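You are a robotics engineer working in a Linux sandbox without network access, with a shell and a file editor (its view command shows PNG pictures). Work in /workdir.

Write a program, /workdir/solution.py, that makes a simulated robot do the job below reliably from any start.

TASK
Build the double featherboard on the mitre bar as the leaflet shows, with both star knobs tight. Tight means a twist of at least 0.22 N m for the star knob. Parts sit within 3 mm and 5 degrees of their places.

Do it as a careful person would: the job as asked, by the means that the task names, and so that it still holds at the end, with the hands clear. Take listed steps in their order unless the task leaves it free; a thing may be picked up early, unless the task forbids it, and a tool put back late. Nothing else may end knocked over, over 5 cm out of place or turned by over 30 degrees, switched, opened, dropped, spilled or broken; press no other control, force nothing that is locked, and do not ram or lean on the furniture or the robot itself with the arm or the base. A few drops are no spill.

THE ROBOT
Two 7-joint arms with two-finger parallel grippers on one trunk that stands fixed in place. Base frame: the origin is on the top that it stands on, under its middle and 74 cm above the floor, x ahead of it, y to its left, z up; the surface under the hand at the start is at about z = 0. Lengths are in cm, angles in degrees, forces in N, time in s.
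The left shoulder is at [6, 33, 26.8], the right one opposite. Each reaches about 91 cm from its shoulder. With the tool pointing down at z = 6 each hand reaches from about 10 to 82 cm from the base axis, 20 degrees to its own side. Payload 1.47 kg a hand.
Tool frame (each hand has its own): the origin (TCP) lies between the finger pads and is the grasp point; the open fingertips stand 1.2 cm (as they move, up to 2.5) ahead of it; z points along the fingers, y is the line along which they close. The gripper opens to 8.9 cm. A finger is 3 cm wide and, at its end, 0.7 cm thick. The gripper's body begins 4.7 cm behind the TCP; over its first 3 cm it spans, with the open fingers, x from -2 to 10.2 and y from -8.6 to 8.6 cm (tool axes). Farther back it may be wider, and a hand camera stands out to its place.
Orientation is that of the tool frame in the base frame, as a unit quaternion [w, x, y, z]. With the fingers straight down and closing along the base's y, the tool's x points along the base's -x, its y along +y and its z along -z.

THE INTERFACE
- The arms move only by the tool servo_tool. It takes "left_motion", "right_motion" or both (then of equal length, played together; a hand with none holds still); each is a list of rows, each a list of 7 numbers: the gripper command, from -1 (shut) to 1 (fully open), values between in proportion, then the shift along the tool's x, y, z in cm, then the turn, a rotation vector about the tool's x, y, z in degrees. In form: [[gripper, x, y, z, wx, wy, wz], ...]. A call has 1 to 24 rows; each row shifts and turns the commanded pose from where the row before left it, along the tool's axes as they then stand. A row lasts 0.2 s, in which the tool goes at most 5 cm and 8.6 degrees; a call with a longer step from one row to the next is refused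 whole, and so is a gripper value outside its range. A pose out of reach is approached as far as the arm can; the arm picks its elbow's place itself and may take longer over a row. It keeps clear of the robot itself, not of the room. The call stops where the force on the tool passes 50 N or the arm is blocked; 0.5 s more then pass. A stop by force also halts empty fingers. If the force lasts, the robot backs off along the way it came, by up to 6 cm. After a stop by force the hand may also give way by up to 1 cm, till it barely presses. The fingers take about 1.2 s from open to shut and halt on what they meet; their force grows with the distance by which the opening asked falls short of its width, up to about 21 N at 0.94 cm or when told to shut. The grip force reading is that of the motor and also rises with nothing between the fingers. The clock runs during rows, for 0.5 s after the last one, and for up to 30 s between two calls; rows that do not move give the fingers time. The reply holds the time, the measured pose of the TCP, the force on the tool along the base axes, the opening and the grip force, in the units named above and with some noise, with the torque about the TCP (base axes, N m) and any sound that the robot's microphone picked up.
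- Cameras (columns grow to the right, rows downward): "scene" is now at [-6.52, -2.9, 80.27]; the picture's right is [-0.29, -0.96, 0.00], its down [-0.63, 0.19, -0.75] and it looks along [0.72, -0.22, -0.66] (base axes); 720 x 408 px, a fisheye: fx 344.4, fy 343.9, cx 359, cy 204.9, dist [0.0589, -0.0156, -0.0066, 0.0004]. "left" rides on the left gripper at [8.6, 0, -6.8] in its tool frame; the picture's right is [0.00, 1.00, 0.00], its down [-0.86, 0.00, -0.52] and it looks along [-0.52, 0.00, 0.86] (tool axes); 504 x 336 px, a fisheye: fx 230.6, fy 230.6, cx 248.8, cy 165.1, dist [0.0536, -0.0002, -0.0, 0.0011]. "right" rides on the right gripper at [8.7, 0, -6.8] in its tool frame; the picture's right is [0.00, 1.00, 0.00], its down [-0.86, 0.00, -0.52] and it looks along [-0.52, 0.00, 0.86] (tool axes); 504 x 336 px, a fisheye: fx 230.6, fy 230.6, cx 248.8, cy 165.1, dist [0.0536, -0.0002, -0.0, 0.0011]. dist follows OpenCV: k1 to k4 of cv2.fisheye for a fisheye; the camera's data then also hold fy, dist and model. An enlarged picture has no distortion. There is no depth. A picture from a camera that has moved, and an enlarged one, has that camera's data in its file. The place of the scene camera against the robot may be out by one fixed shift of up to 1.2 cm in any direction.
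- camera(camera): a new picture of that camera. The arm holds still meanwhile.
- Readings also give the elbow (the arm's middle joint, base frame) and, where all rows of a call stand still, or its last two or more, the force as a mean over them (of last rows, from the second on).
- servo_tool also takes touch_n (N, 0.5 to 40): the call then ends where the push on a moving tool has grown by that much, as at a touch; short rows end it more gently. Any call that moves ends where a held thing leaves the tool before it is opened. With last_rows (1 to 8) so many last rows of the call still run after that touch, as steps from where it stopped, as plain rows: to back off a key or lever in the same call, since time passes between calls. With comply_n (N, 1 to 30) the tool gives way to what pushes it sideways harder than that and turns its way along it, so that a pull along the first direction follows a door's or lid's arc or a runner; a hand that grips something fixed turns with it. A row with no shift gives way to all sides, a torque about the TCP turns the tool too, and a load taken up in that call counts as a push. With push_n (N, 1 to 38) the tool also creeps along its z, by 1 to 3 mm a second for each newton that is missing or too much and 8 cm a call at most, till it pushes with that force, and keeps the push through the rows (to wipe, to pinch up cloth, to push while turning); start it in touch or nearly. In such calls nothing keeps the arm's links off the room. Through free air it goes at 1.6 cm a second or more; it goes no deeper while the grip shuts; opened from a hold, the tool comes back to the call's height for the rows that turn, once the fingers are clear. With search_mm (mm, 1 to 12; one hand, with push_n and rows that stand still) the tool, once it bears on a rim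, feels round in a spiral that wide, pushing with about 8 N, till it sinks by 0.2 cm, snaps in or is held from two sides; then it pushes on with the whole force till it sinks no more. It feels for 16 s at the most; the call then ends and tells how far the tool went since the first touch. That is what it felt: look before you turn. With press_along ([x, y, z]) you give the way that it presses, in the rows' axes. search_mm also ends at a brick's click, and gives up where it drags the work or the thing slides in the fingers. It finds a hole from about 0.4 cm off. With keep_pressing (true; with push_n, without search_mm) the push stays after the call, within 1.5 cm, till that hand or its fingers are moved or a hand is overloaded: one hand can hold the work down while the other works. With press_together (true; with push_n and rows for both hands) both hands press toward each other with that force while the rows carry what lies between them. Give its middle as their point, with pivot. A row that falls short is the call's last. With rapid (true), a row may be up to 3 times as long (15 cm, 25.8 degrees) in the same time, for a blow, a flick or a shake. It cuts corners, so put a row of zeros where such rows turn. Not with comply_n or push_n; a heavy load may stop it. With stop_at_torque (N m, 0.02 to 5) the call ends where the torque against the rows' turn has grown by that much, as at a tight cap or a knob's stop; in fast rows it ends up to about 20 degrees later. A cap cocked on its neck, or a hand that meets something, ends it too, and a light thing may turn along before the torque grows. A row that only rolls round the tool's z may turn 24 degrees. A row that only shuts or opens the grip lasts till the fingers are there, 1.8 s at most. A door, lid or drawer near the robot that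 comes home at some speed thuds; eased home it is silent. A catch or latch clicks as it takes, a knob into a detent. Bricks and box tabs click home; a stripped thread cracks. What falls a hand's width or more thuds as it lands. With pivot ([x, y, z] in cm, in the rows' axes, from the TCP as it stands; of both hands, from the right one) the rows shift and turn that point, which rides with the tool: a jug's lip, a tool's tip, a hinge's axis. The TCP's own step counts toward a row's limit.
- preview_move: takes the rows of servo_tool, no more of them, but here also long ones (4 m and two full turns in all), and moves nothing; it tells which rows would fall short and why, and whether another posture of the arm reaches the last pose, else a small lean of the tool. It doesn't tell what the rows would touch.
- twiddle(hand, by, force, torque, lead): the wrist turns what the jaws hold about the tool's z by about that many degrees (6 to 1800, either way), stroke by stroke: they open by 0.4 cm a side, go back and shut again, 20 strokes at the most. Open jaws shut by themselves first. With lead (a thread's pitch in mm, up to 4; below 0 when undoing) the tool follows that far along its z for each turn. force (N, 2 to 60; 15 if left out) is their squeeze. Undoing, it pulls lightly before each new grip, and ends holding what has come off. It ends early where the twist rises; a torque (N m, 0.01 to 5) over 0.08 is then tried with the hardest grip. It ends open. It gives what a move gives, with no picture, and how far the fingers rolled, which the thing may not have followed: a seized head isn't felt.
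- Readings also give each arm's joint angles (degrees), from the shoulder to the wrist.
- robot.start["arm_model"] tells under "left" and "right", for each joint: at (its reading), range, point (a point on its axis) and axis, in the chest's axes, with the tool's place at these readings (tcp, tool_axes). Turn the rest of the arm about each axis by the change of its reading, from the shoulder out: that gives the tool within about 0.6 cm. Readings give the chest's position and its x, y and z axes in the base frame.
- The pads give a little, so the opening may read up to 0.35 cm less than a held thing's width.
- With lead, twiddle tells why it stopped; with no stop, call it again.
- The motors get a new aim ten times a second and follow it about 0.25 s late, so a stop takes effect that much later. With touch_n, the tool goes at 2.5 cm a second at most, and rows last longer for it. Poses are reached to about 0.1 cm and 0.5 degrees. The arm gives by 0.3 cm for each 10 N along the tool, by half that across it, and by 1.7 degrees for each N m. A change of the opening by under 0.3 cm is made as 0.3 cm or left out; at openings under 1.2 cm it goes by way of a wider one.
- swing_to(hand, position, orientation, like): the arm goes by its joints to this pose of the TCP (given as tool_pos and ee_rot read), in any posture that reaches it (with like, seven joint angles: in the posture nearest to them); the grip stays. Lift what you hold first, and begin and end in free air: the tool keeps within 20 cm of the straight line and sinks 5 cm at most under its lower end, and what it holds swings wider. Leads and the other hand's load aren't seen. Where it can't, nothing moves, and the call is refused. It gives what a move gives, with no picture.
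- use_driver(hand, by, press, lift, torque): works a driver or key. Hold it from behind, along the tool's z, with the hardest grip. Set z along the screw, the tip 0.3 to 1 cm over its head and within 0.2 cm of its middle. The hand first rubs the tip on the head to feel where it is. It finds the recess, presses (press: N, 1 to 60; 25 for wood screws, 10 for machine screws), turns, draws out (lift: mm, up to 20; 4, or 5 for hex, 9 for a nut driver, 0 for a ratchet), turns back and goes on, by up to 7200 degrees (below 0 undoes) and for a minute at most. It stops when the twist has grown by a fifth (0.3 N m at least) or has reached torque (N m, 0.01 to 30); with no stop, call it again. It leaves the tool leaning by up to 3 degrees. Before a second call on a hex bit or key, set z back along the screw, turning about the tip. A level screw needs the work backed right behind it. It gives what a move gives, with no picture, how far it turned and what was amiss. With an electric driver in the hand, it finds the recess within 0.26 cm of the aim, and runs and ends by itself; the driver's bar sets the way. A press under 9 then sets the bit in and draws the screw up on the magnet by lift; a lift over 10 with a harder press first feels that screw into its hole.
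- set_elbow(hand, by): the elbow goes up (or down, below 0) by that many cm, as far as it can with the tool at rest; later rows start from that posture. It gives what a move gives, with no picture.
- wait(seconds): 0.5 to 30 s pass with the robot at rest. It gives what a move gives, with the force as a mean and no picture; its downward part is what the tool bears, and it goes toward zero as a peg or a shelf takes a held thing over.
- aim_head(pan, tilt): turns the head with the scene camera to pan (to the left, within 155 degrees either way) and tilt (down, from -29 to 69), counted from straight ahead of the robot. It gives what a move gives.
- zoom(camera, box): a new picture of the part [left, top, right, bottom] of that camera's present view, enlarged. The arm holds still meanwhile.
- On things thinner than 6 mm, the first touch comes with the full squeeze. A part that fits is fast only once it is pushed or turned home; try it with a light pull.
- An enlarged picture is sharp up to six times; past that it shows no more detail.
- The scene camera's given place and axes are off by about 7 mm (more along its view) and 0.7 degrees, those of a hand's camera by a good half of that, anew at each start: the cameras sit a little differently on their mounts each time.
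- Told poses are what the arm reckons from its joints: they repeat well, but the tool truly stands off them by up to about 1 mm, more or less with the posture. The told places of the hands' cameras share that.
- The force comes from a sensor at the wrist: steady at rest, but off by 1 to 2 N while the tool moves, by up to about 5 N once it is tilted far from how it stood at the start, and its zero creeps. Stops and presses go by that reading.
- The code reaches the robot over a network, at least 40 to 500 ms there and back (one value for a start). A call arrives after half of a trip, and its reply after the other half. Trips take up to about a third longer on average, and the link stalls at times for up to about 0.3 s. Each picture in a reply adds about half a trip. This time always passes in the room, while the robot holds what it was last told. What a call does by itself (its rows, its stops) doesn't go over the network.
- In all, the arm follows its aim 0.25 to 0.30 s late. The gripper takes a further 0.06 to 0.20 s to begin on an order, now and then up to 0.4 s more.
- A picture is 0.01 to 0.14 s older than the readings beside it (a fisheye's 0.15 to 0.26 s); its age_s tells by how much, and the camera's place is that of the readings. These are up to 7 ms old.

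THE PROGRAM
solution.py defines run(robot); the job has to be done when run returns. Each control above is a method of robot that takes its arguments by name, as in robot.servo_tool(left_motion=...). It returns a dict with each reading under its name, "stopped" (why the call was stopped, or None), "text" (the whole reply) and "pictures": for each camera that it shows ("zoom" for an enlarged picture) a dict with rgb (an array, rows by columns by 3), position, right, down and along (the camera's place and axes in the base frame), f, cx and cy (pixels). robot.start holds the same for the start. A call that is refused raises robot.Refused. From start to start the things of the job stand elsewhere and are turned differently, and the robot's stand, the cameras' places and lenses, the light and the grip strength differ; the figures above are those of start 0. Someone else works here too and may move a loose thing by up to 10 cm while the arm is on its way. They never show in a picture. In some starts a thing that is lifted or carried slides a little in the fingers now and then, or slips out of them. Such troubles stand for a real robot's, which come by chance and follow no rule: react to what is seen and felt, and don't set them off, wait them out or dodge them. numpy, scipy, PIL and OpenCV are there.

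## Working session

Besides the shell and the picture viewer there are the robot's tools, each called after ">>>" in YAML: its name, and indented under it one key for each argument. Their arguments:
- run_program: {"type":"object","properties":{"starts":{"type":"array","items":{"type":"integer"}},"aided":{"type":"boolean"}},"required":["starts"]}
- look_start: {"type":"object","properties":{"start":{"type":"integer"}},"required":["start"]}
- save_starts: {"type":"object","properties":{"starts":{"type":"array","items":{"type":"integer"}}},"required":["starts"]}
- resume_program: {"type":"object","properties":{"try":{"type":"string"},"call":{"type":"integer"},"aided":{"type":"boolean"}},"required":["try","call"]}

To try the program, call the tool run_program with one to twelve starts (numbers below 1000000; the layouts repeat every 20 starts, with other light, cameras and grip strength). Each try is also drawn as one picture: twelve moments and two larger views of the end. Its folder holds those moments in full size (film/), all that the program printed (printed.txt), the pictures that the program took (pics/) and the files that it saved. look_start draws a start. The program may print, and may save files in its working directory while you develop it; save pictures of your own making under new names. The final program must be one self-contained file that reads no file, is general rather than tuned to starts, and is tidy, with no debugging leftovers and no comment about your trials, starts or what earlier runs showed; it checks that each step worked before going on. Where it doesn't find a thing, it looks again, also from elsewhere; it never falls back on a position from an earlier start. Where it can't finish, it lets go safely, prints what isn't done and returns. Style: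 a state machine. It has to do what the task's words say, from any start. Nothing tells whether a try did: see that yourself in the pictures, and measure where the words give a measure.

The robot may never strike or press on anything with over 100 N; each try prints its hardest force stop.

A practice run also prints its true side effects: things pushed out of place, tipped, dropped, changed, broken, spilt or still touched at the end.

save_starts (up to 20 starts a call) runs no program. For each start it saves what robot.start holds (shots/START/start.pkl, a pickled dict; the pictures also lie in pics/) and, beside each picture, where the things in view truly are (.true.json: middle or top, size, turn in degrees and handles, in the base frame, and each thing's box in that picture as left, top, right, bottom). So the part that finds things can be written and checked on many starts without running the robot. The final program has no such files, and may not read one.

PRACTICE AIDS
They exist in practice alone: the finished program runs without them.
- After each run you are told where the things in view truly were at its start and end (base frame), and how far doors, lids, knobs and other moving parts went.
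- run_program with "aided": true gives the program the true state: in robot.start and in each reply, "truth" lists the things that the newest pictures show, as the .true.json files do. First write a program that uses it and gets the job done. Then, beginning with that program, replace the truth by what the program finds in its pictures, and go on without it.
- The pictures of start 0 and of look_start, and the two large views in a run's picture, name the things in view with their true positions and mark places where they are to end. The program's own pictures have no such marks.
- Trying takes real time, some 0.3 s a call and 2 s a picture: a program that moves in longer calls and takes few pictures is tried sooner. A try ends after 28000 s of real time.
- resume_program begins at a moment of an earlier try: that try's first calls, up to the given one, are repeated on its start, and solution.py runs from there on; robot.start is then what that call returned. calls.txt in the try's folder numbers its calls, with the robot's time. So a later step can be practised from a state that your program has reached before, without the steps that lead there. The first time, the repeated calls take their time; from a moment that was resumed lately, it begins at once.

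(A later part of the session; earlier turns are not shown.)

```bash
cd /workdir && cat src/4_arm.py src/5_job.py dev/tail.py dev/build.sh dev/util.py
```

```text
# ---------------------------------------------------------------- the arms

TRAVEL_Z = 20.0
FULL_OPENING = 8.88
ELBOW_LIMIT = 26.0


class Setback(Exception):
    """A step did not work out; the state machine looks again and retries."""


def fingertips(opening):
    """How far the fingertips stand ahead of the TCP."""
    return float(np.interp(opening, (0, 2.4, 3.6, 4.4, 5.6, 7.1, 8.9),
                           (2.38, 2.47, 2.40, 2.33, 2.12, 1.80, 1.18)))


def hand_clearance(tool, opening, obstacles):
    """The least distance between the gripper and the points in obstacles."""
    tip, half = fingertips(opening), opening / 2
    boxes = (((-1.5, half, tip - 1.6), (1.5, half + 0.8, tip)),
             ((-1.5, half, tip - 4.0), (1.5, half + 1.8, tip - 1.6)),
             ((-1.5, half, -4.7), (1.5, half + 4.2, tip - 4.0)),
             ((-2.5, 0.0, -20.0), (2.5, 8.6, -4.7)),
             ((6.5, 0.0, -12.0), (10.4, 2.0, -4.7)))
    points = apply(inverse(tool), obstacles)
    points[:, 1] = np.abs(points[:, 1])
    gaps = [np.maximum(low - points, points - high) for low, high in boxes]
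    return min(float((np.linalg.norm(np.maximum(gap, 0), axis=1) + np.minimum(gap.max(1), 0)).min())
               for gap in gaps)


class Arm:
    """One arm with its gripper and camera. aim follows the pose that it was last sent to."""

    def __init__(self, robot, side):
        self.robot, self.side = robot, side
        self.outward = 1.0 if side == "left" else -1.0
        self.reading = robot.start
        self.model = robot.start["arm_model"][side]
        self.chest = frame(np.array(robot.start["chest axes"]).T, robot.start["chest position"])
        self.lens = View(robot.start["pictures"][side])
        self.camera = inverse(self.tool) @ self.lens.told
        self.mount = np.eye(4)
        self.aim = self.tool
        self.command = 1.0
        self.bar = None

    def value(self, name):
        return np.array(self.reading[f"{self.side}_{name}"], float)

    @property
    def tool(self):
        w, x, y, z = self.value("ee_rot")
        return frame(Rotation.from_quat([x, y, z, w]).as_matrix(), self.value("tool_pos"))

    @property
    def opening(self):
        return float(self.value("gripper_width"))

    def holds(self, kind):
        return abs(self.opening - kind.width) < 0.05 * kind.width

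    def call(self, control, **arguments):
        self.reading = getattr(self.robot, control)(**arguments)
        return self.reading["stopped"]

    def servo(self, rows, **options):
        rows = [[self.command, *map(float, row)] for row in rows]
        return self.call("servo_tool", **{f"{self.side}_motion": rows}, **options)

    def rest(self, rows=2):
        self.servo(np.zeros((rows, 6)))

    def jaws(self, opening):
        self.command = float(np.clip(2 * opening / FULL_OPENING - 1, -1, 1))
        self.rest(1)

    def move(self, target, speed=15.0, **options):
        """Goes to target in a straight line; returns why it stopped short, if it did."""
        start = self.aim
        shift, turn = target[:3, 3] - start[:3, 3], turn_of(inverse(start) @ target)
        count = int(np.ceil(max(np.linalg.norm(shift) / (0.2 * speed), np.linalg.norm(turn) / 8, 1)))
        rows = [np.r_[shift @ (start @ pose(turn=turn * i / count))[:3, :3], turn] / count
                for i in range(count)]
        for first in range(0, count, 24):
            stopped = self.servo(rows[first:first + 24], **options)
            if stopped:
                share = (self.tool[:3, 3] - start[:3, 3]) @ shift / max(shift @ shift, 1e-6)
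                self.aim = shifted(start, share * shift) @ pose(turn=np.clip(share, 0, 1) * turn)
                self.follow_tool(0.0)
                return stopped
        self.aim = target
        self.follow_tool(0.0 if options else 0.25)
        return None

    def follow_tool(self, gain):
        """Keeps aim true: it follows the readings slowly, and at once if they are far off."""
        step = np.r_[self.tool[:3, 3] - self.aim[:3, 3], turn_of(self.tool @ inverse(self.aim))]
        lost = np.linalg.norm(step[:3]) > 0.6 or np.linalg.norm(step[3:]) > 2.0
        self.aim = nudged(self.aim, step * (1.0 if lost else gain))

    def go(self, target, speed=15.0):
        """A move through free air."""
        stopped = self.move(target, speed)
        if stopped or np.linalg.norm(self.tool[:3, 3] - target[:3, 3]) > 0.6:
            raise Setback(f"the {self.side} arm fell short: {stopped or 'out of reach'}")

    def lower(self, z, speed, touch):
        """Goes straight down to height z; True if it touched something on the way."""
        return bool(self.move(at_height(self.aim, z), speed, touch_n=touch))

    def rise(self, z, speed=12.0):
        if self.aim[2, 3] < z - 0.1:
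            self.move(at_height(self.aim, z), speed)

    def chain(self, angles):
        """The tool's pose and the elbow's position at these joint angles."""
        model, links = self.model, [self.chest]
        for point, axis, change in zip(model["point"], model["axis"], angles - np.array(model["at"])):
            links.append(links[-1] @ pose(point, np.multiply(axis, change)) @ pose(np.negative(point)))
        return (links[7] @ frame(np.array(model["tool_axes"]).T, model["tcp"]),
                apply(links[3], model["point"][3]))

    def posture(self, target):
        """Joint angles for target with the elbow up and inboard, or None if out of reach."""
        def misses(angles):
            tool, elbow = self.chain(angles)
            return np.r_[tool[:3, 3] - target[:3, 3], turn_of(inverse(tool) @ target),
                         0.1 * max(0.0, self.outward * elbow[1] - ELBOW_LIMIT), 0.002 * angles[2]]

        reach = target[:3, 3] - apply(self.chest, self.model["point"][0])
        bearing = -self.outward * np.degrees(np.arctan2(reach[1], reach[0]))
        roll = wrapped(bearing + self.outward * yaw_of(target) + 180)
        limits = np.array(self.model["range"]) + (8, -8)
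        start = np.clip([bearing, 0, 10, 130, 0, 55, roll], limits[:, 0] + 1, limits[:, 1] - 1)
        result = least_squares(misses, start, bounds=limits.T, ftol=1e-4, max_nfev=40)
        return result.x if np.abs(result.fun[:6]).max() < 0.2 and result.x[3] > 45 else None

    def travel(self, target):
        """Takes the empty hand up, over and down to target, with the elbow kept inboard."""
        self.rise(TRAVEL_Z)
        over = at_height(target, max(TRAVEL_Z, target[2, 3]))
        angles = self.posture(over)
        if angles is None:
            raise Setback(f"the {self.side} arm does not reach there")
        x, y, z, w = Rotation.from_matrix(over[:3, :3]).as_quat()
        try:
            stopped = self.call("swing_to", hand=self.side, position=over[:3, 3].tolist(),
                                orientation=[w, x, y, z], like=angles.tolist())
        except self.robot.Refused as refusal:
            raise Setback(f"the {self.side} arm cannot swing there: {refusal}") from None
        self.aim = self.tool if stopped else over
        self.follow_tool(0.25)
        self.go(target)

    def look(self, points, margin=0.5):
        """An enlarged picture of the points and what lies within margin of them."""
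        self.rest()
        around = np.vstack([np.eye(3), -np.eye(3)]) * margin
        points = (np.asarray(points)[:, None] + around).reshape(-1, 3)
        box = zoom_box(self.lens, self.tool @ self.camera @ self.mount, points)
        return View(self.robot.zoom(camera=self.side, box=box)["pictures"]["zoom"], self.mount)

    def tool_in(self, view):
        """The tool's pose when it took that view; the camera's data tell it finely."""
        return view.told @ inverse(self.camera)


class Head:
    """The scene camera."""

    def __init__(self, robot):
        self.robot = robot
        self.mount = np.eye(4)
        self.lens = None

    def turn(self, pan, tilt):
        self.robot.aim_head(pan=pan, tilt=tilt)
        self.lens = View(self.robot.camera(camera="scene")["pictures"]["scene"])

    def look(self, box):
        frame_box = zoom_box(self.lens, self.lens.told @ self.mount, box_corners(box))
        return View(self.robot.zoom(camera="scene", box=frame_box)["pictures"]["zoom"], self.mount)


# ---------------------------------------------------------------- the job

THREAD_PITCH_MM = 1.25
KNOB_TORQUE = 0.35
MAX_SETBACKS = 8
CALIBRATION_VIEWS = ((-55, 3, 5), (40, -4, -5), (100, 4, -4), (155, -3, 5), (0, 4, 5), (0, -3, -6))


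class Job:
    """The state machine: each state is a method that returns the next one."""

    def __init__(self, robot):
        self.robot = robot
        self.arms = [Arm(robot, "left"), Arm(robot, "right")]
        self.head = Head(robot)
        self.steps = leaflet_steps()
        self.done = 0
        self.setbacks = 0
        self.bar = None
        self.loose = []
        self.arm = None
        self.part = None
        self.grip = None
        self.misses = 0

    @property
    def step(self):
        return self.steps[self.done]

    @property
    def kind(self):
        return self.step.kind

    def run(self):
        state = self.find_bar
        while state:
            try:
                state = state()
            except (Setback, self.robot.Refused) as setback:
                print(f"setback in {state.__name__}: {setback}")
                self.setbacks += 1
                state = self.recover if self.setbacks <= MAX_SETBACKS else self.give_up

    # ---- places

    def work_yaw(self, arm):
        """The fingers close across the bar, with the camera on the inner side."""
        return yaw_of(self.bar) + 90 * arm.outward

    def place_of(self, step, arm):
        return arm.bar @ pose((0, step.y, step.seat))

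    def park(self, arm):
        x, y = self.bar[:2, 3]
        place = pointing_down((max(x + 7, 35), y + 27 * arm.outward, 24), 90 * arm.outward)
        if np.linalg.norm(place - arm.aim) > 1.0:
            arm.travel(place)

    def use(self, arm):
        self.park(next(other for other in self.arms if other is not arm))
        self.arm = arm

    def board_halves(self):
        x, y = self.bar[:2, 3]
        return [(x - 15, y + low, x + 24, y + low + 48) for low in (-45, -3)]

    def is_fitted(self, sighting):
        return any(step.kind is sighting.kind
                   and apart(sighting.place, self.bar @ pose((0, step.y, 0))) < 1.0
                   for step in self.steps[:self.done])

    def loose_in(self, view, kind, box, slack=0.1):
        heights = [BOARD_TOP + rest for rest in kind.rests]
        return [one for one in sightings(view, kind, box, heights, slack) if not self.is_fitted(one)]

    def obstacles(self):
        """Points on the bar, the stack and the loose parts other than the one in hand."""
        points = [apply(self.bar, polygon(rectangle(2.9, 12.0), 0.8, 0.4)[:, :3])]
        points += [apply(self.bar, segment((0, y, 0), (0, y, STUD_TOP), 0.4)[:, :3]) for y in STUDS]
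        things = [(step.kind, self.bar @ pose((0, step.y, step.seat))) for step in self.steps[:self.done]]
        things += [(one.kind, one.place) for one in self.loose if one is not self.part]
        for kind, place in things:
            points += [apply(place, polygon(kind.outline, z, 0.4)[:, :3]) for z in (0, kind.height)]
        return np.vstack(points)

    def grasp_for(self, arm, part):
        """The tool pose and opening that take the part with the most room round the fingers."""
        kind, place = part.kind, part.place
        x, y, _ = apply(place, (kind.grip_x, 0, 0))
        tips = max(place[2, 3] + kind.grip_z, BOARD_TOP + 0.08)
        best = self.work_yaw(arm)
        first = yaw_of(place) + 90 if kind.period else best
        obstacles = self.obstacles()
        options = []
        for yaw in first + np.arange(0, 360, min(kind.period, 180) or 15):
            tool = pointing_down((x, y, tips + fingertips(kind.width)), yaw)
            for extra in (1.6, 0.9):
                room = hand_clearance(tool, kind.width + extra, obstacles)
                cost = abs(wrapped(yaw - best)) / 400 - min(room, 0.6) - 0.1 * extra
                options.append((cost, kind.width + extra, tool))
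        for _, opening, tool in sorted(options, key=lambda option: option[0]):
            if arm.posture(at_height(tool, TRAVEL_Z)) is not None:
                return tool, opening
        raise Setback(f"the {kind.name} is out of the {arm.side} arm's reach")

    # ---- states: getting ready

    def find_bar(self):
        """Looks for the mitre bar, with the head turned several ways if need be."""
        box = (12, -32, 52, 32)
        for pan, tilt in ((0, 62), (20, 60), (-20, 60)):
            self.head.turn(pan, tilt)
            found = sightings(self.head.look(box), BAR, box, [BOARD_TOP], slack=1.0)
            if found:
                x, y = found[0].place[:2, 3]
                self.bar = level(x, y, BOARD_TOP, wrapped(yaw_of(found[0].place), 180))
                return self.calibrate
            for arm in self.arms:
                arm.rise(arm.aim[2, 3] + 4)
        raise Setback("the mitre bar is not in sight")

    def calibrate(self):
        """Learns how each hand's camera truly sits, from views of the bar from several sides."""
        for arm in self.arms:
            if arm.bar is not None:
                continue
            self.use(arm)
            arm.jaws(FULL_OPENING)
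            views, bars, cameras = [], [], []
            for turn, x, y in CALIBRATION_VIEWS:
                arm.travel(pointing_down(apply(at_height(self.bar, TRAVEL_Z), (x, y, 0)),
                                         self.work_yaw(arm) + turn * arm.outward))
                view = arm.look(apply(self.bar, BAR.corners), 1.5)
                found = sightings(view, BAR, box_round(self.bar, 4), BOARD_TOP + np.array([-1, 0, 1]), 1.0)
                if found:
                    place = fit([view], BAR, found[0].place, (0.3, 0.3, 0.3, 0.7, 0.7, 1), (0.2, 0.1))[0]
                    views.append(view)
                    bars.append(place @ level(0, 0, 0, 0 if place[:3, 1] @ self.bar[:3, 1] > 0 else 180))
                    cameras.append(inverse(arm.tool) @ view.told)
            if len(views) < 5:
                raise Setback("the hand's camera does not see the mitre bar well")
            mount, bar = mount_from(views, bars)
            for view in views:
                view.pose = view.told @ mount
            bar, change = fit(views, BAR, bar, (0.2, 0.2, 0, 0, 0, 0.3), (0.15, 0.08, 0.05), (0.2,) * 6)
            if np.median([outline_match(view, BAR, bar) for view in views]) < 0.6:
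                raise Setback("the views of the mitre bar do not agree")
            arm.camera = frame(np.mean(cameras, 0)[:3, :3], np.mean(cameras, 0)[:3, 3])
            arm.mount, arm.bar, self.bar = mount @ change, bar, bar
            self.note("calibrated", bar, arm.mount, [outline_match(view, BAR, bar) for view in views])
        return self.survey

    def survey(self):
        """Notes where all loose parts lie, from the head with both arms out of the way."""
        for arm in self.arms:
            self.park(arm)
        self.head.turn(0, 62)
        if not self.done:
            box = box_round(self.bar, 4)
            view = self.head.look(box_round(self.bar, 14))
            for found in sightings(view, BAR, box, [BOARD_TOP], 0.3)[:1]:
                seen = level(*found.place[:3, 3], wrapped(yaw_of(found.place), 180))
                self.head.mount = inverse(view.told) @ self.bar @ inverse(seen) @ view.pose
        self.loose = []
        kinds = {step.kind.name: step.kind for step in self.steps[self.done:]}
        for box in self.board_halves():
            view = self.head.look(box)
            for kind in kinds.values():
                self.loose += [one for one in self.loose_in(view, kind, box) if not any(
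                    other.kind is kind and apart(one.place, other.place) < 2 for other in self.loose)]
        for one in self.loose:
            self.note(one.kind.name, one.place, one.match)
        return self.choose

    # ---- states: fetching a part

    def choose(self):
        """Picks the next part of the leaflet and the arm on its side."""
        if self.done == len(self.steps):
            return self.finish
        known = [one for one in self.loose if one.kind is self.kind]
        if not known:
            return self.search
        best = max(one.match for one in known)
        self.part = min((one for one in known if one.match > best - 0.2),
                        key=lambda one: apart(one.place, self.bar))
        before = self.arm
        side = self.part.place[1, 3] - self.bar[1, 3]
        self.use(self.arms[0 if side > 8 or (side > -8 and self.part.place[1, 3] > 6) else 1])
        if self.arm is not before or not self.done:
            self.measure_studs()
        return self.approach

    def measure_studs(self):
        """Looks at the stack from over the bar and renews this arm's idea of the bar's pose."""
        arm = self.arm
        arm.jaws(FULL_OPENING)
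        capped = [step.y for step in self.steps[:self.done] if step.kind is KNOB]
        over = pointing_down((*arm.bar[:2, 3], 16.0), self.work_yaw(arm))
        if apart(arm.aim, over) < 6 and abs(wrapped(yaw_of(arm.aim) - yaw_of(over))) < 20:
            arm.rise(16.0)
            arm.go(over)
        else:
            arm.travel(over)
        tips = stud_tips(self.step.seat + 1.0, [y for y in STUDS if y not in capped])
        view = arm.look(apply(arm.bar, tips.top[:, :3]), 1.2)
        bar = fit([view], tips, arm.bar, (0.1, 0.1, 0, 0, 0, 0.4), (0.2, 0.1, 0.05, 0.04))[0]
        self.note("studs", bar, outline_match(view, tips, bar))
        if outline_match(view, tips, bar) > 0.45:
            arm.bar = bar

    def search(self):
        """Sweeps the board with the hands' cameras for a part that the head does not see."""
        x, y = self.bar[:2, 3]
        for dx, dy in ((7, 26), (12, 9), (-6, 9), (-6, -9), (12, -9), (7, -26)):
            self.use(self.arms[0 if dy > 0 else 1])
            self.arm.jaws(FULL_OPENING)
            over = pointing_down((x + dx, y + dy, TRAVEL_Z + 4), self.work_yaw(self.arm))
            self.arm.travel(over)
            box = box_round(over, 16)
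            found = self.loose_in(self.arm.look(box_corners(box)), self.kind, box)
            if found:
                self.loose += found
                return self.choose
        raise Setback(f"no loose {self.kind.name} is in sight")

    def approach(self):
        """Goes over the part and looks at it from high up and from close by."""
        arm, kind, part = self.arm, self.kind, self.part
        arm.jaws(FULL_OPENING)
        arm.travel(at_height(self.grasp_for(arm, part)[0], TRAVEL_Z))
        for margin in (1.5, 12.0):
            far = arm.look(apply(part.place, kind.corners), margin + 1)
            found = self.loose_in(far, kind, box_round(part.place, margin))
            if found:
                break
        else:
            raise Setback(f"the {kind.name} is no longer where it was")
        seen = min(found, key=lambda one: apart(one.place, part.place))
        moved = apart(seen.place, part.place) > 1.5
        part.place = seen.place
        if moved:
            print(f"the {kind.name} has moved")
            return self.approach
        tool, opening = self.grasp_for(arm, part)
        arm.go(at_height(tool, TRAVEL_Z))
        arm.jaws(opening)
        if arm.move(shifted(tool, 3.5 * UP), 12.0):
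            raise Setback(f"the way down to the {kind.name} is barred")
        near = arm.look(apply(part.place, kind.corners), 0.6)
        spread = (0.3, 0.3, 0.3, 1.0, 1.0, 2.0 if kind.period else 0)
        free = fit([far, near], kind, part.place, spread)[0]
        rest = min(BOARD_TOP + np.array(kind.rests), key=lambda z: abs(z - free[2, 3]))
        spread = (0.2, 0.2, 0, 0, 0, 2.0 if kind.period else 0)
        part.place = fit([far, near], kind, level(*free[:2, 3], rest, yaw_of(free)), spread, (0.1, 0.05))[0]
        self.note("free", free, "level", part.place, outline_match(far, kind, part.place), outline_match(near, kind, part.place))
        if outline_match(near, kind, part.place) < 0.4:
            raise Setback(f"the {kind.name} does not lie as it seemed")
        return self.grasp

    def grasp(self):
        arm, kind = self.arm, self.kind
        tool, opening = self.grasp_for(arm, self.part)
        arm.jaws(opening)
        arm.go(shifted(tool, (kind.height + 0.6) * UP), 6.0)
        if arm.lower(tool[2, 3], 2.0, 4.0) and arm.aim[2, 3] > tool[2, 3] + 0.15:
            raise Setback(f"the fingers met something beside the {kind.name}")
        arm.jaws(0.0)
        if not arm.holds(kind):
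            raise Setback(f"the fingers did not close on the {kind.name}")
        place = self.part.place
        self.grip = inverse(arm.tool) @ place
        if not kind.period:
            self.grip = frame(pointing_down((0, 0, 0), 0)[:3, :3].T, self.grip[:3, 3])
        self.misses = 0
        return self.carry

    # ---- states: fitting a part

    def tool_over(self, height):
        """The tool pose that holds the part over its place, its underside at that height."""
        place = at_height(self.place_of(self.step, self.arm), height)
        period = self.kind.period or 5.0
        tools = [place @ level(0, 0, 0, yaw) @ inverse(self.grip) for yaw in np.arange(0, 360, period)]
        return min(tools, key=lambda tool: abs(wrapped(yaw_of(tool) - self.work_yaw(self.arm))))

    def check_hold(self):
        if not self.arm.holds(self.kind):
            raise Setback(f"the {self.kind.name} slipped out of the fingers")

    def carry(self):
        """Lifts the part clear and brings it over the studs."""
        arm = self.arm
        over = self.tool_over(BOARD_TOP + STUD_TOP + 1.5)
        arm.move(shifted(arm.aim, 1.5 * UP), 3.0)
        self.check_hold()
        arm.move(at_height(arm.aim, over[2, 3]), 8.0)
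        self.check_hold()
        arm.move(over, 10.0)
        self.check_hold()
        return self.align

    def align(self):
        """Measures how the part sits in the fingers now."""
        arm, kind = self.arm, self.kind
        view = arm.look(apply(arm.tool @ self.grip, kind.corners), 0.7)
        self.check_hold()
        tool = arm.tool_in(view)
        seen = held_place(view, kind, tool, self.grip)
        self.note("held", self.grip, inverse(tool) @ seen.place, seen.match)
        if seen.match > 0.4:
            self.grip = inverse(tool) @ seen.place
        return self.insert

    def underside(self):
        return (self.arm.tool @ self.grip)[2, 3]

    def insert(self):
        """Lowers the part over the studs until it sits on the stack."""
        arm, kind = self.arm, self.kind
        tip, seat = BOARD_TOP + STUD_TOP, BOARD_TOP + self.step.seat
        arm.move(self.tool_over(tip + 0.5), 3.0)
        self.check_hold()
        touched = arm.move(self.tool_over(max(tip - 0.9, seat - 0.2)), 0.6, touch_n=6.0)
        self.check_hold()
        self.note("entered", self.underside(), arm.value("ft_force"), bool(touched))
        if kind is KNOB:
            return self.screw
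        if touched and self.underside() > tip - 0.45:
            arm.move(self.tool_over(tip + 1.0), 3.0)
            self.misses += 1
            if self.misses > 2:
                raise Setback(f"the {kind.name} does not go over the studs")
            return self.align
        if not touched:
            arm.move(self.tool_over(seat - 0.3), 2.0, touch_n=8.0)
        self.note("seated", self.underside() - seat, arm.value("ft_force"))
        return self.release

    def screw(self):
        arm = self.arm
        for _ in range(4):
            arm.call("twiddle", hand=arm.side, by=1080, lead=THREAD_PITCH_MM, torque=KNOB_TORQUE)
            arm.aim = arm.tool
            self.note("twiddle", self.underside(), arm.reading["stopped"], arm.reading["text"].split("head pan")[1])
            if arm.reading["stopped"]:
                break
        return self.release

    def release(self):
        arm = self.arm
        arm.jaws(self.kind.width + 1.2)
        arm.rise(15.5, 6.0)
        return self.verify

    def verify(self):
        """Looks whether the part lies in its place."""
        arm, kind, step = self.arm, self.kind, self.step
        arm.jaws(FULL_OPENING)
        place = self.place_of(step, arm)
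        view = arm.look(apply(place, kind.corners), 0.8)
        found = sightings(view, kind, box_round(place, 0.5), [place[2, 3]], 0.05)
        seen = fit([view], kind, found[0].place if found else place, (0.1, 0.1, 0.05, 0, 0, 1), (0.15, 0.08, 0.05))[0]
        self.note("verify", inverse(place) @ seen, outline_match(view, kind, seen), len(found))
        self.loose.remove(self.part)
        self.done += 1
        self.setbacks = 0
        print(f"{kind.name} fitted")
        if self.done < len(self.steps):
            self.measure_studs()
        return self.choose

    # ---- states: trouble and the end

    def recover(self):
        if self.arm:
            self.arm.jaws(min(FULL_OPENING, self.arm.opening + 1.2))
            self.arm.rise(TRAVEL_Z, 6.0)
        if self.bar is None:
            return self.find_bar
        return self.calibrate

    def finish(self):
        for arm in self.arms:
            self.park(arm)
        print("the featherboard is built")

    def give_up(self):
        print("not done:", ", ".join(step.kind.name for step in self.steps[self.done:]))

    def note(self, *things):
        pass


def run(robot):
    Job(robot).run()


def _fmt(x):
    if isinstance(x,np.ndarray) and x.shape==(4,4):
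        r=turn_of(x) if x[2,2]>0 else turn_of(pose(turn=(0,180,0))@x)
        return '<%.2f %.2f %.2f|%.1f %.1f %.1f>'%(*x[:3,3],*r)
    if isinstance(x,(float,np.floating)): return '%.2f'%x
    if isinstance(x,(list,tuple,np.ndarray)): return '['+' '.join(_fmt(v) for v in x)+']'
    return str(x).replace('\n',' | ')
import pickle as _pk, io as _io
_LOG=open('log.txt','w'); _STATE=[]
def _note(self,*things):
    print('  #%d'%_N[0],*[_fmt(t) for t in things],file=_LOG,flush=True)
    _STATE.append((_N[0],things,{a.side:(a.mount,a.camera,a.bar) for a in self.arms},self.arm and self.arm.side))
    _pk.dump(_STATE,open('state.pkl','wb'))
Job.note=_note
_N=[0]; _print=print
def print(*a,**k):
    if 'file' not in k: _print('#%d'%_N[0],*a,file=_LOG,flush=True)
    if 'file' in k or not str(a[0]).endswith('fitted'): _print(*a,**k)
class _Spy:
    def __init__(s,r): s._r=r; s.start=r.start; s.Refused=r.Refused; s.elbow=0; s.f=open('trace.txt','w')
    def __getattr__(s,n):
        def f(**k):
            r=getattr(s._r,n)(**k); _N[0]+=1
            if 'left_elbow' in r:
                h=k.get('hand') or ('left' if 'left_motion' in k else 'right')
                s.elbow=max(s.elbow,r['left_elbow'][1]) if _N[0]>8 else 0
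                _print(_N[0],n,h,r['t'],r[h+'_tool_pos'],'F',r[h+'_ft_force'],'T',r[h+'_wrist_torque'],'w',r[h+'_gripper_width'],'e',r[h+'_elbow'][1],'j7',r[h+'_joint angles'][6],(r['stopped'] or '')[:160],'SOUND' if 'sound' in r['text'] or 'thud' in r['text'] else '',file=s.f,flush=True)
            else: _print(_N[0],n,k,file=s.f,flush=True)
            if 'truth' in r and n=='zoom': _print('   truth',[(t['name'],t['centre'],t['yaw'],t['tilt']) for t in r['truth'] if 'board' not in t['name']],file=s.f,flush=True)
            return r
        return f
def run(robot):
    s=_Spy(robot); Job(s).run(); print('max left elbow y',s.elbow)
#!/bin/bash
cd /workdir; cat src/[0-9]_*.py > solution.py; cp solution.py dev/sol.py
[ -n "$1" ] && cat "$1" >> solution.py
python3 -m py_compile solution.py
import json,glob,sys,numpy as np,cv2
from PIL import Image
sys.path.insert(0,'/workdir/dev')
from sol import *
np.set_printoptions(precision=3,suppress=True,linewidth=160)
def load(f):
    f=f[:-4] if f.endswith('.png') else f
    d=json.load(open(f+'.json')); d['rgb']=np.array(Image.open(f+'.png').convert('RGB')); return d
def draw(view,items,sc=1.0,crop=False,gain=1.0):
    im=cv2.resize(np.clip(view.picture['rgb']*gain,0,255).astype(np.uint8),None,fx=sc,fy=sc,interpolation=cv2.INTER_CUBIC)
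    for kind,place in items:
        _,uv,_=view.edges(kind,place)
        for u in (uv+.5)*sc-.5:
            if 0<=u[0]<im.shape[1]-1 and 0<=u[1]<im.shape[0]-1: cv2.circle(im,(int(u[0]*16),int(u[1]*16)),10,(0,255,0),-1,cv2.LINE_AA,4)
    return im
def sheet(ims,cols,out='/workdir/pics/a.png'):
    h=max(i.shape[0] for i in ims); w=max(i.shape[1] for i in ims); W=np.zeros((h*((len(ims)+cols-1)//cols),w*cols,3),np.uint8)
    for k,i in enumerate(ims): W[(k//cols)*h:(k//cols)*h+i.shape[0],(k%cols)*w:(k%cols)*w+i.shape[1]]=i
    Image.fromarray(W).save(out)
def P(p): return np.r_[p[:3,3],turn_of(p)]
```

>>> run_program:
  starts: [0]
  aided: true

```text
start 0: the program ran to its end; ended at 522 s after 360 calls; force stops 0; side effects: none; picture: runs/009_start0/film.png
truly, at the start (base frame, cm): walnut comb middle [41.7, 26.3, 2.8], turned -86.0 degrees; maple comb middle [41.7, -22.8, 2.8], turned -93.0 degrees; clamp strap middle [40.5, 2.0, 3.2], turned -90.0 degrees; spacer middle [31.5, 22.0, 3.1], turned -90.0 degrees; thick washer middle [25.0, 22.0, 3.3], turned -90.0 degrees; spacer middle [31.5, 28.0, 3.1], turned -90.0 degrees; thick washer middle [25.0, 28.0, 3.3], turned -90.0 degrees; star knob middle [29.5, -18.0, 3.4], turned -90.0 degrees; star knob middle [29.5, -25.5, 3.4], turned -90.0 degrees; mitre bar middle [28.5, 2.0, 6.1], turned -90.0 degrees; featherboard kit board middle [34.5, 2.0, 1.8], turned -90.0 degrees; featherboard leaflet middle [63.6, 7.9, 13.3], turned -88.0 degrees
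truly, at the end (base frame, cm): walnut comb middle [29.7, 1.2, 3.7], turned -90.0 degrees; maple comb middle [29.6, 1.3, 7.5], turned -90.0 degrees; clamp strap middle [28.4, 2.0, 8.7], turned -90.0 degrees; spacer middle [28.4, -2.5, 5.6], turned -90.0 degrees; thick washer middle [25.0, 22.0, 3.3], turned -90.0 degrees; spacer middle [28.4, 6.5, 5.6], turned -90.0 degrees; thick washer middle [25.0, 28.0, 3.3], turned -90.0 degrees; star knob middle [29.5, -18.0, 3.4], turned -90.0 degrees; star knob middle [29.5, -25.5, 3.4], turned -90.0 degrees; mitre bar middle [28.5, 2.0, 6.1], turned -90.0 degrees; featherboard kit board middle [34.5, 2.0, 1.8], turned -90.0 degrees; featherboard leaflet middle [63.6, 7.9, 13.3], turned -88.0 degrees
setback in insert: the clamp strap does not go over the studs
setback in approach: the clamp strap is no longer where it was
setback in approach: the clamp strap is no longer where it was
setback in approach: the clamp strap is no longer where it was
setback in approach: the clamp strap is no longer where it was
setback in approach: the clamp strap is no longer where it was
setback in approach: the clamp strap is no longer where it was
setback in approach: the clamp strap is no longer where it was
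setback in approach: the clamp strap is no longer where it was
not done: clamp strap, thick washer, thick washer, star knob, star knob
max left elbow y 32.69
```

```bash
cd /workdir/runs/009_start0 && cat log.txt | cut -c1-260 | head -120
```

```text
  #30 calibrated <28.41 1.90 2.00|0.0 0.0 -0.0> <0.48 0.15 -0.07|-0.4 0.2 -0.4> [0.85 0.75 0.88 0.90 0.94 0.78]
  #57 calibrated <28.36 2.00 2.00|0.0 0.0 0.1> <0.22 0.04 0.82|-0.2 0.3 -0.1> [0.88 0.92 0.87 0.92 0.87 0.90]
  #64 maple comb <40.36 -22.05 1.99|0.0 0.0 -2.9> 0.95
  #64 clamp strap <40.80 1.95 2.03|0.0 0.0 0.1> 0.94
  #64 thick washer <40.39 -2.52 3.21|0.0 0.0 0.0> 0.51
  #64 star knob <29.34 -18.03 1.99|0.0 0.0 0.0> 0.79
  #64 star knob <29.36 -25.55 1.99|0.0 0.0 -0.2> 0.79
  #64 walnut comb <40.34 26.99 1.94|0.0 0.0 4.1> 0.87
  #64 walnut comb <40.52 24.21 1.98|0.0 0.0 4.1> 0.53
  #64 spacer <31.37 22.04 1.98|0.0 0.0 0.0> 0.94
  #64 spacer <31.35 28.04 1.97|0.0 0.0 0.0> 0.92
  #64 spacer <24.54 21.80 2.00|0.0 0.0 0.0> 0.69
  #64 spacer <24.47 27.78 1.99|0.0 0.0 0.0> 0.68
  #64 thick washer <31.71 28.27 3.19|0.0 0.0 0.0> 0.85
  #64 thick washer <25.41 22.40 2.01|0.0 0.0 0.0> 0.85
  #64 thick washer <31.71 22.24 3.20|0.0 0.0 0.0> 0.84
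  #64 thick washer <25.40 28.50 2.01|0.0 0.0 0.0> 0.83
  #69 studs <28.41 1.93 2.00|0.0 0.0 -0.0> 0.85
  #80 free <40.42 26.89 1.97|-0.0 -0.2 3.9> level <40.42 26.88 2.00|0.0 0.0 3.9> 0.95 0.96
  #89 held <0.01 1.23 2.39|-0.1 0.1 -90.0> <-0.08 1.25 2.40|-0.1 -0.1 -90.1> 0.93
  #91 entered 9.24 [0.10 -0.40 -0.40] False
  #92 seated -0.03 [0.00 -0.50 0.70]
  #97 verify <0.08 -0.11 -0.03|0.0 0.0 0.1> 0.82 1
#97 walnut comb fitted
  #102 studs <28.41 1.85 2.00|0.0 0.0 -0.0> 0.86
  #113 free <31.41 21.93 1.99|-0.2 -0.4 0.0> level <31.40 21.93 2.00|0.0 0.0 -0.0> 0.91 0.79
  #122 held <-0.04 0.01 2.96|0.0 0.0 0.0> <-0.11 0.06 2.96|-0.1 0.5 -0.0> 0.88
  #124 entered 9.27 [0.00 -0.20 -0.10] False
  #125 seated 0.01 [0.00 -0.10 0.40]
  #130 verify <-0.04 -0.01 -0.00|0.0 0.0 0.0> 0.60 1
#130 spacer fitted
  #135 studs <28.41 1.85 2.00|0.0 0.0 -0.0> 0.84
  #146 free <31.41 27.92 1.99|-0.3 -0.2 0.0> level <31.40 27.92 2.00|0.0 0.0 -0.0> 0.91 0.82
  #155 held <0.03 -0.05 2.94|0.0 0.0 0.0> <-0.06 0.06 2.96|-0.4 0.4 -0.0> 0.87
  #157 entered 9.33 [0.20 -0.50 0.20] False
  #158 seated 0.00 [0.20 -0.30 0.40]
  #163 verify <-0.06 -0.04 0.00|0.0 0.0 0.0> 0.59 1
#163 spacer fitted
  #168 studs <28.39 1.81 2.00|0.0 0.0 -0.0> 0.84
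  #176 studs <28.36 1.90 2.00|0.0 0.0 0.1> 0.83
  #187 free <40.38 -22.00 1.98|0.3 -0.1 -2.9> level <40.37 -21.97 2.00|0.0 0.0 -2.9> 0.98 0.92
  #196 held <0.01 -1.26 2.33|-0.4 -0.0 89.8> <-0.13 -1.25 2.45|-0.4 -0.2 90.1> 0.90
  #198 entered 9.95 [-0.30 -0.30 0.00] True
  #201 held <-0.13 -1.25 2.45|-0.4 -0.2 90.1> <-0.14 -1.24 2.46|-0.3 -0.3 90.1> 0.91
  #203 entered 9.30 [0.30 0.10 -0.60] False
  #204 seated -0.13 [0.00 0.10 0.50]
  #209 verify <0.04 0.14 -0.11|0.0 0.0 0.1> 0.86 1
#209 maple comb fitted
  #214 studs <28.35 2.02 2.00|0.0 0.0 0.0> 0.81
  #225 free <40.38 2.01 2.80|0.7 -0.0 -0.0> level <40.37 1.99 2.80|0.0 0.0 -0.1> 0.96 0.95
  #234 held <-0.03 -0.03 2.64|-0.0 -0.0 89.8> <-0.21 -0.05 2.87|-0.7 -0.7 90.2> 0.91
  #236 entered 10.00 [-0.30 0.20 1.00] True
  #239 held <-0.21 -0.05 2.87|-0.7 -0.7 90.2> <-0.18 -0.05 2.79|-0.6 -0.5 90.2> 0.89
  #241 entered 10.04 [0.00 0.50 0.30] True
  #244 held <-0.18 -0.05 2.79|-0.6 -0.5 90.2> <-0.17 -0.05 2.77|-0.6 -0.4 90.2> 0.89
  #246 entered 10.07 [-0.40 0.20 0.80] True
#247 setback in insert: the clamp strap does not go over the studs
  #255 clamp strap <31.47 1.59 2.00|0.0 0.0 0.1> 0.78
  #255 star knob <29.36 -25.55 1.99|0.0 0.0 -0.2> 0.80
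  #255 star knob <29.35 -18.04 1.99|0.0 0.0 0.1> 0.79
  #255 thick washer <25.41 22.40 2.01|0.0 0.0 0.0> 0.86
  #255 thick washer <25.40 28.50 2.01|0.0 0.0 0.0> 0.84
#262 setback in approach: the clamp strap is no longer where it was
  #269 clamp strap <31.47 1.59 2.00|0.0 0.0 0.0> 0.79
  #269 star knob <29.35 -18.04 1.99|0.0 0.0 -0.1> 0.79
  #269 star knob <29.36 -25.55 1.99|0.0 0.0 -0.2> 0.79
  #269 thick washer <25.41 22.40 2.01|0.0 0.0 0.0> 0.85
  #269 thick washer <25.40 28.50 2.01|0.0 0.0 0.0> 0.83
#276 setback in approach: the clamp strap is no longer where it was
  #283 clamp strap <31.47 1.59 2.00|0.0 0.0 0.1> 0.78
  #283 star knob <29.36 -25.55 1.99|0.0 0.0 -0.3> 0.79
  #283 star knob <29.35 -18.04 1.99|0.0 0.0 0.0> 0.78
  #283 thick washer <25.41 22.40 2.01|0.0 0.0 0.0> 0.86
  #283 thick washer <25.40 28.50 2.01|0.0 0.0 0.0> 0.83
#290 setback in approach: the clamp strap is no longer where it was
  #297 clamp strap <31.47 1.59 2.00|0.0 0.0 0.1> 0.78
  #297 star knob <29.36 -25.55 1.99|0.0 0.0 -0.3> 0.79
  #297 star knob <29.35 -18.04 1.99|0.0 0.0 -0.0> 0.79
  #297 thick washer <25.41 22.40 2.01|0.0 0.0 0.0> 0.85
  #297 thick washer <25.40 28.50 2.01|0.0 0.0 0.0> 0.84
#304 setback in approach: the clamp strap is no longer where it was
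  #311 clamp strap <31.47 1.59 2.00|0.0 0.0 0.1> 0.78
  #311 star knob <29.36 -18.04 1.98|0.0 0.0 0.0> 0.80
  #311 star knob <29.36 -25.55 1.99|0.0 0.0 -0.2> 0.79
  #311 thick washer <25.41 22.40 2.01|0.0 0.0 0.0> 0.85
  #311 thick washer <25.40 28.50 2.01|0.0 0.0 0.0> 0.84
#318 setback in approach: the clamp strap is no longer where it was
  #325 clamp strap <31.47 1.59 2.00|0.0 0.0 0.1> 0.78
  #325 star knob <29.34 -18.04 1.99|0.0 0.0 0.1> 0.79
  #325 star knob <29.36 -25.55 1.99|0.0 0.0 -0.3> 0.79
  #325 thick washer <25.41 22.40 2.01|0.0 0.0 0.0> 0.86
  #325 thick washer <25.40 28.50 2.01|0.0 0.0 0.0> 0.84
#332 setback in approach: the clamp strap is no longer where it was
  #339 clamp strap <31.47 1.59 2.00|0.0 0.0 0.1> 0.78
  #339 star knob <29.34 -18.04 1.99|0.0 0.0 0.1> 0.80
  #339 star knob <29.36 -25.55 1.99|0.0 0.0 -0.3> 0.79
  #339 thick washer <25.41 22.40 2.01|0.0 0.0 0.0> 0.86
  #339 thick washer <25.40 28.51 2.01|0.0 0.0 0.0> 0.83
#346 setback in approach: the clamp strap is no longer where it was
  #353 clamp strap <31.47 1.59 2.00|0.0 0.0 0.1> 0.79
  #353 star knob <29.35 -18.04 1.99|0.0 0.0 -0.1> 0.80
  #353 star knob <29.37 -25.55 1.99|0.0 0.0 -0.2> 0.79
  #353 thick washer <25.41 22.40 2.01|0.0 0.0 0.0> 0.85
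  #353 thick washer <25.39 28.50 2.01|0.0 0.0 0.0> 0.84
#360 setback in approach: the clamp strap is no longer where it was
#360 not done: clamp strap, thick washer, thick washer, star knob, star knob
#360 max left elbow y 32.69
```

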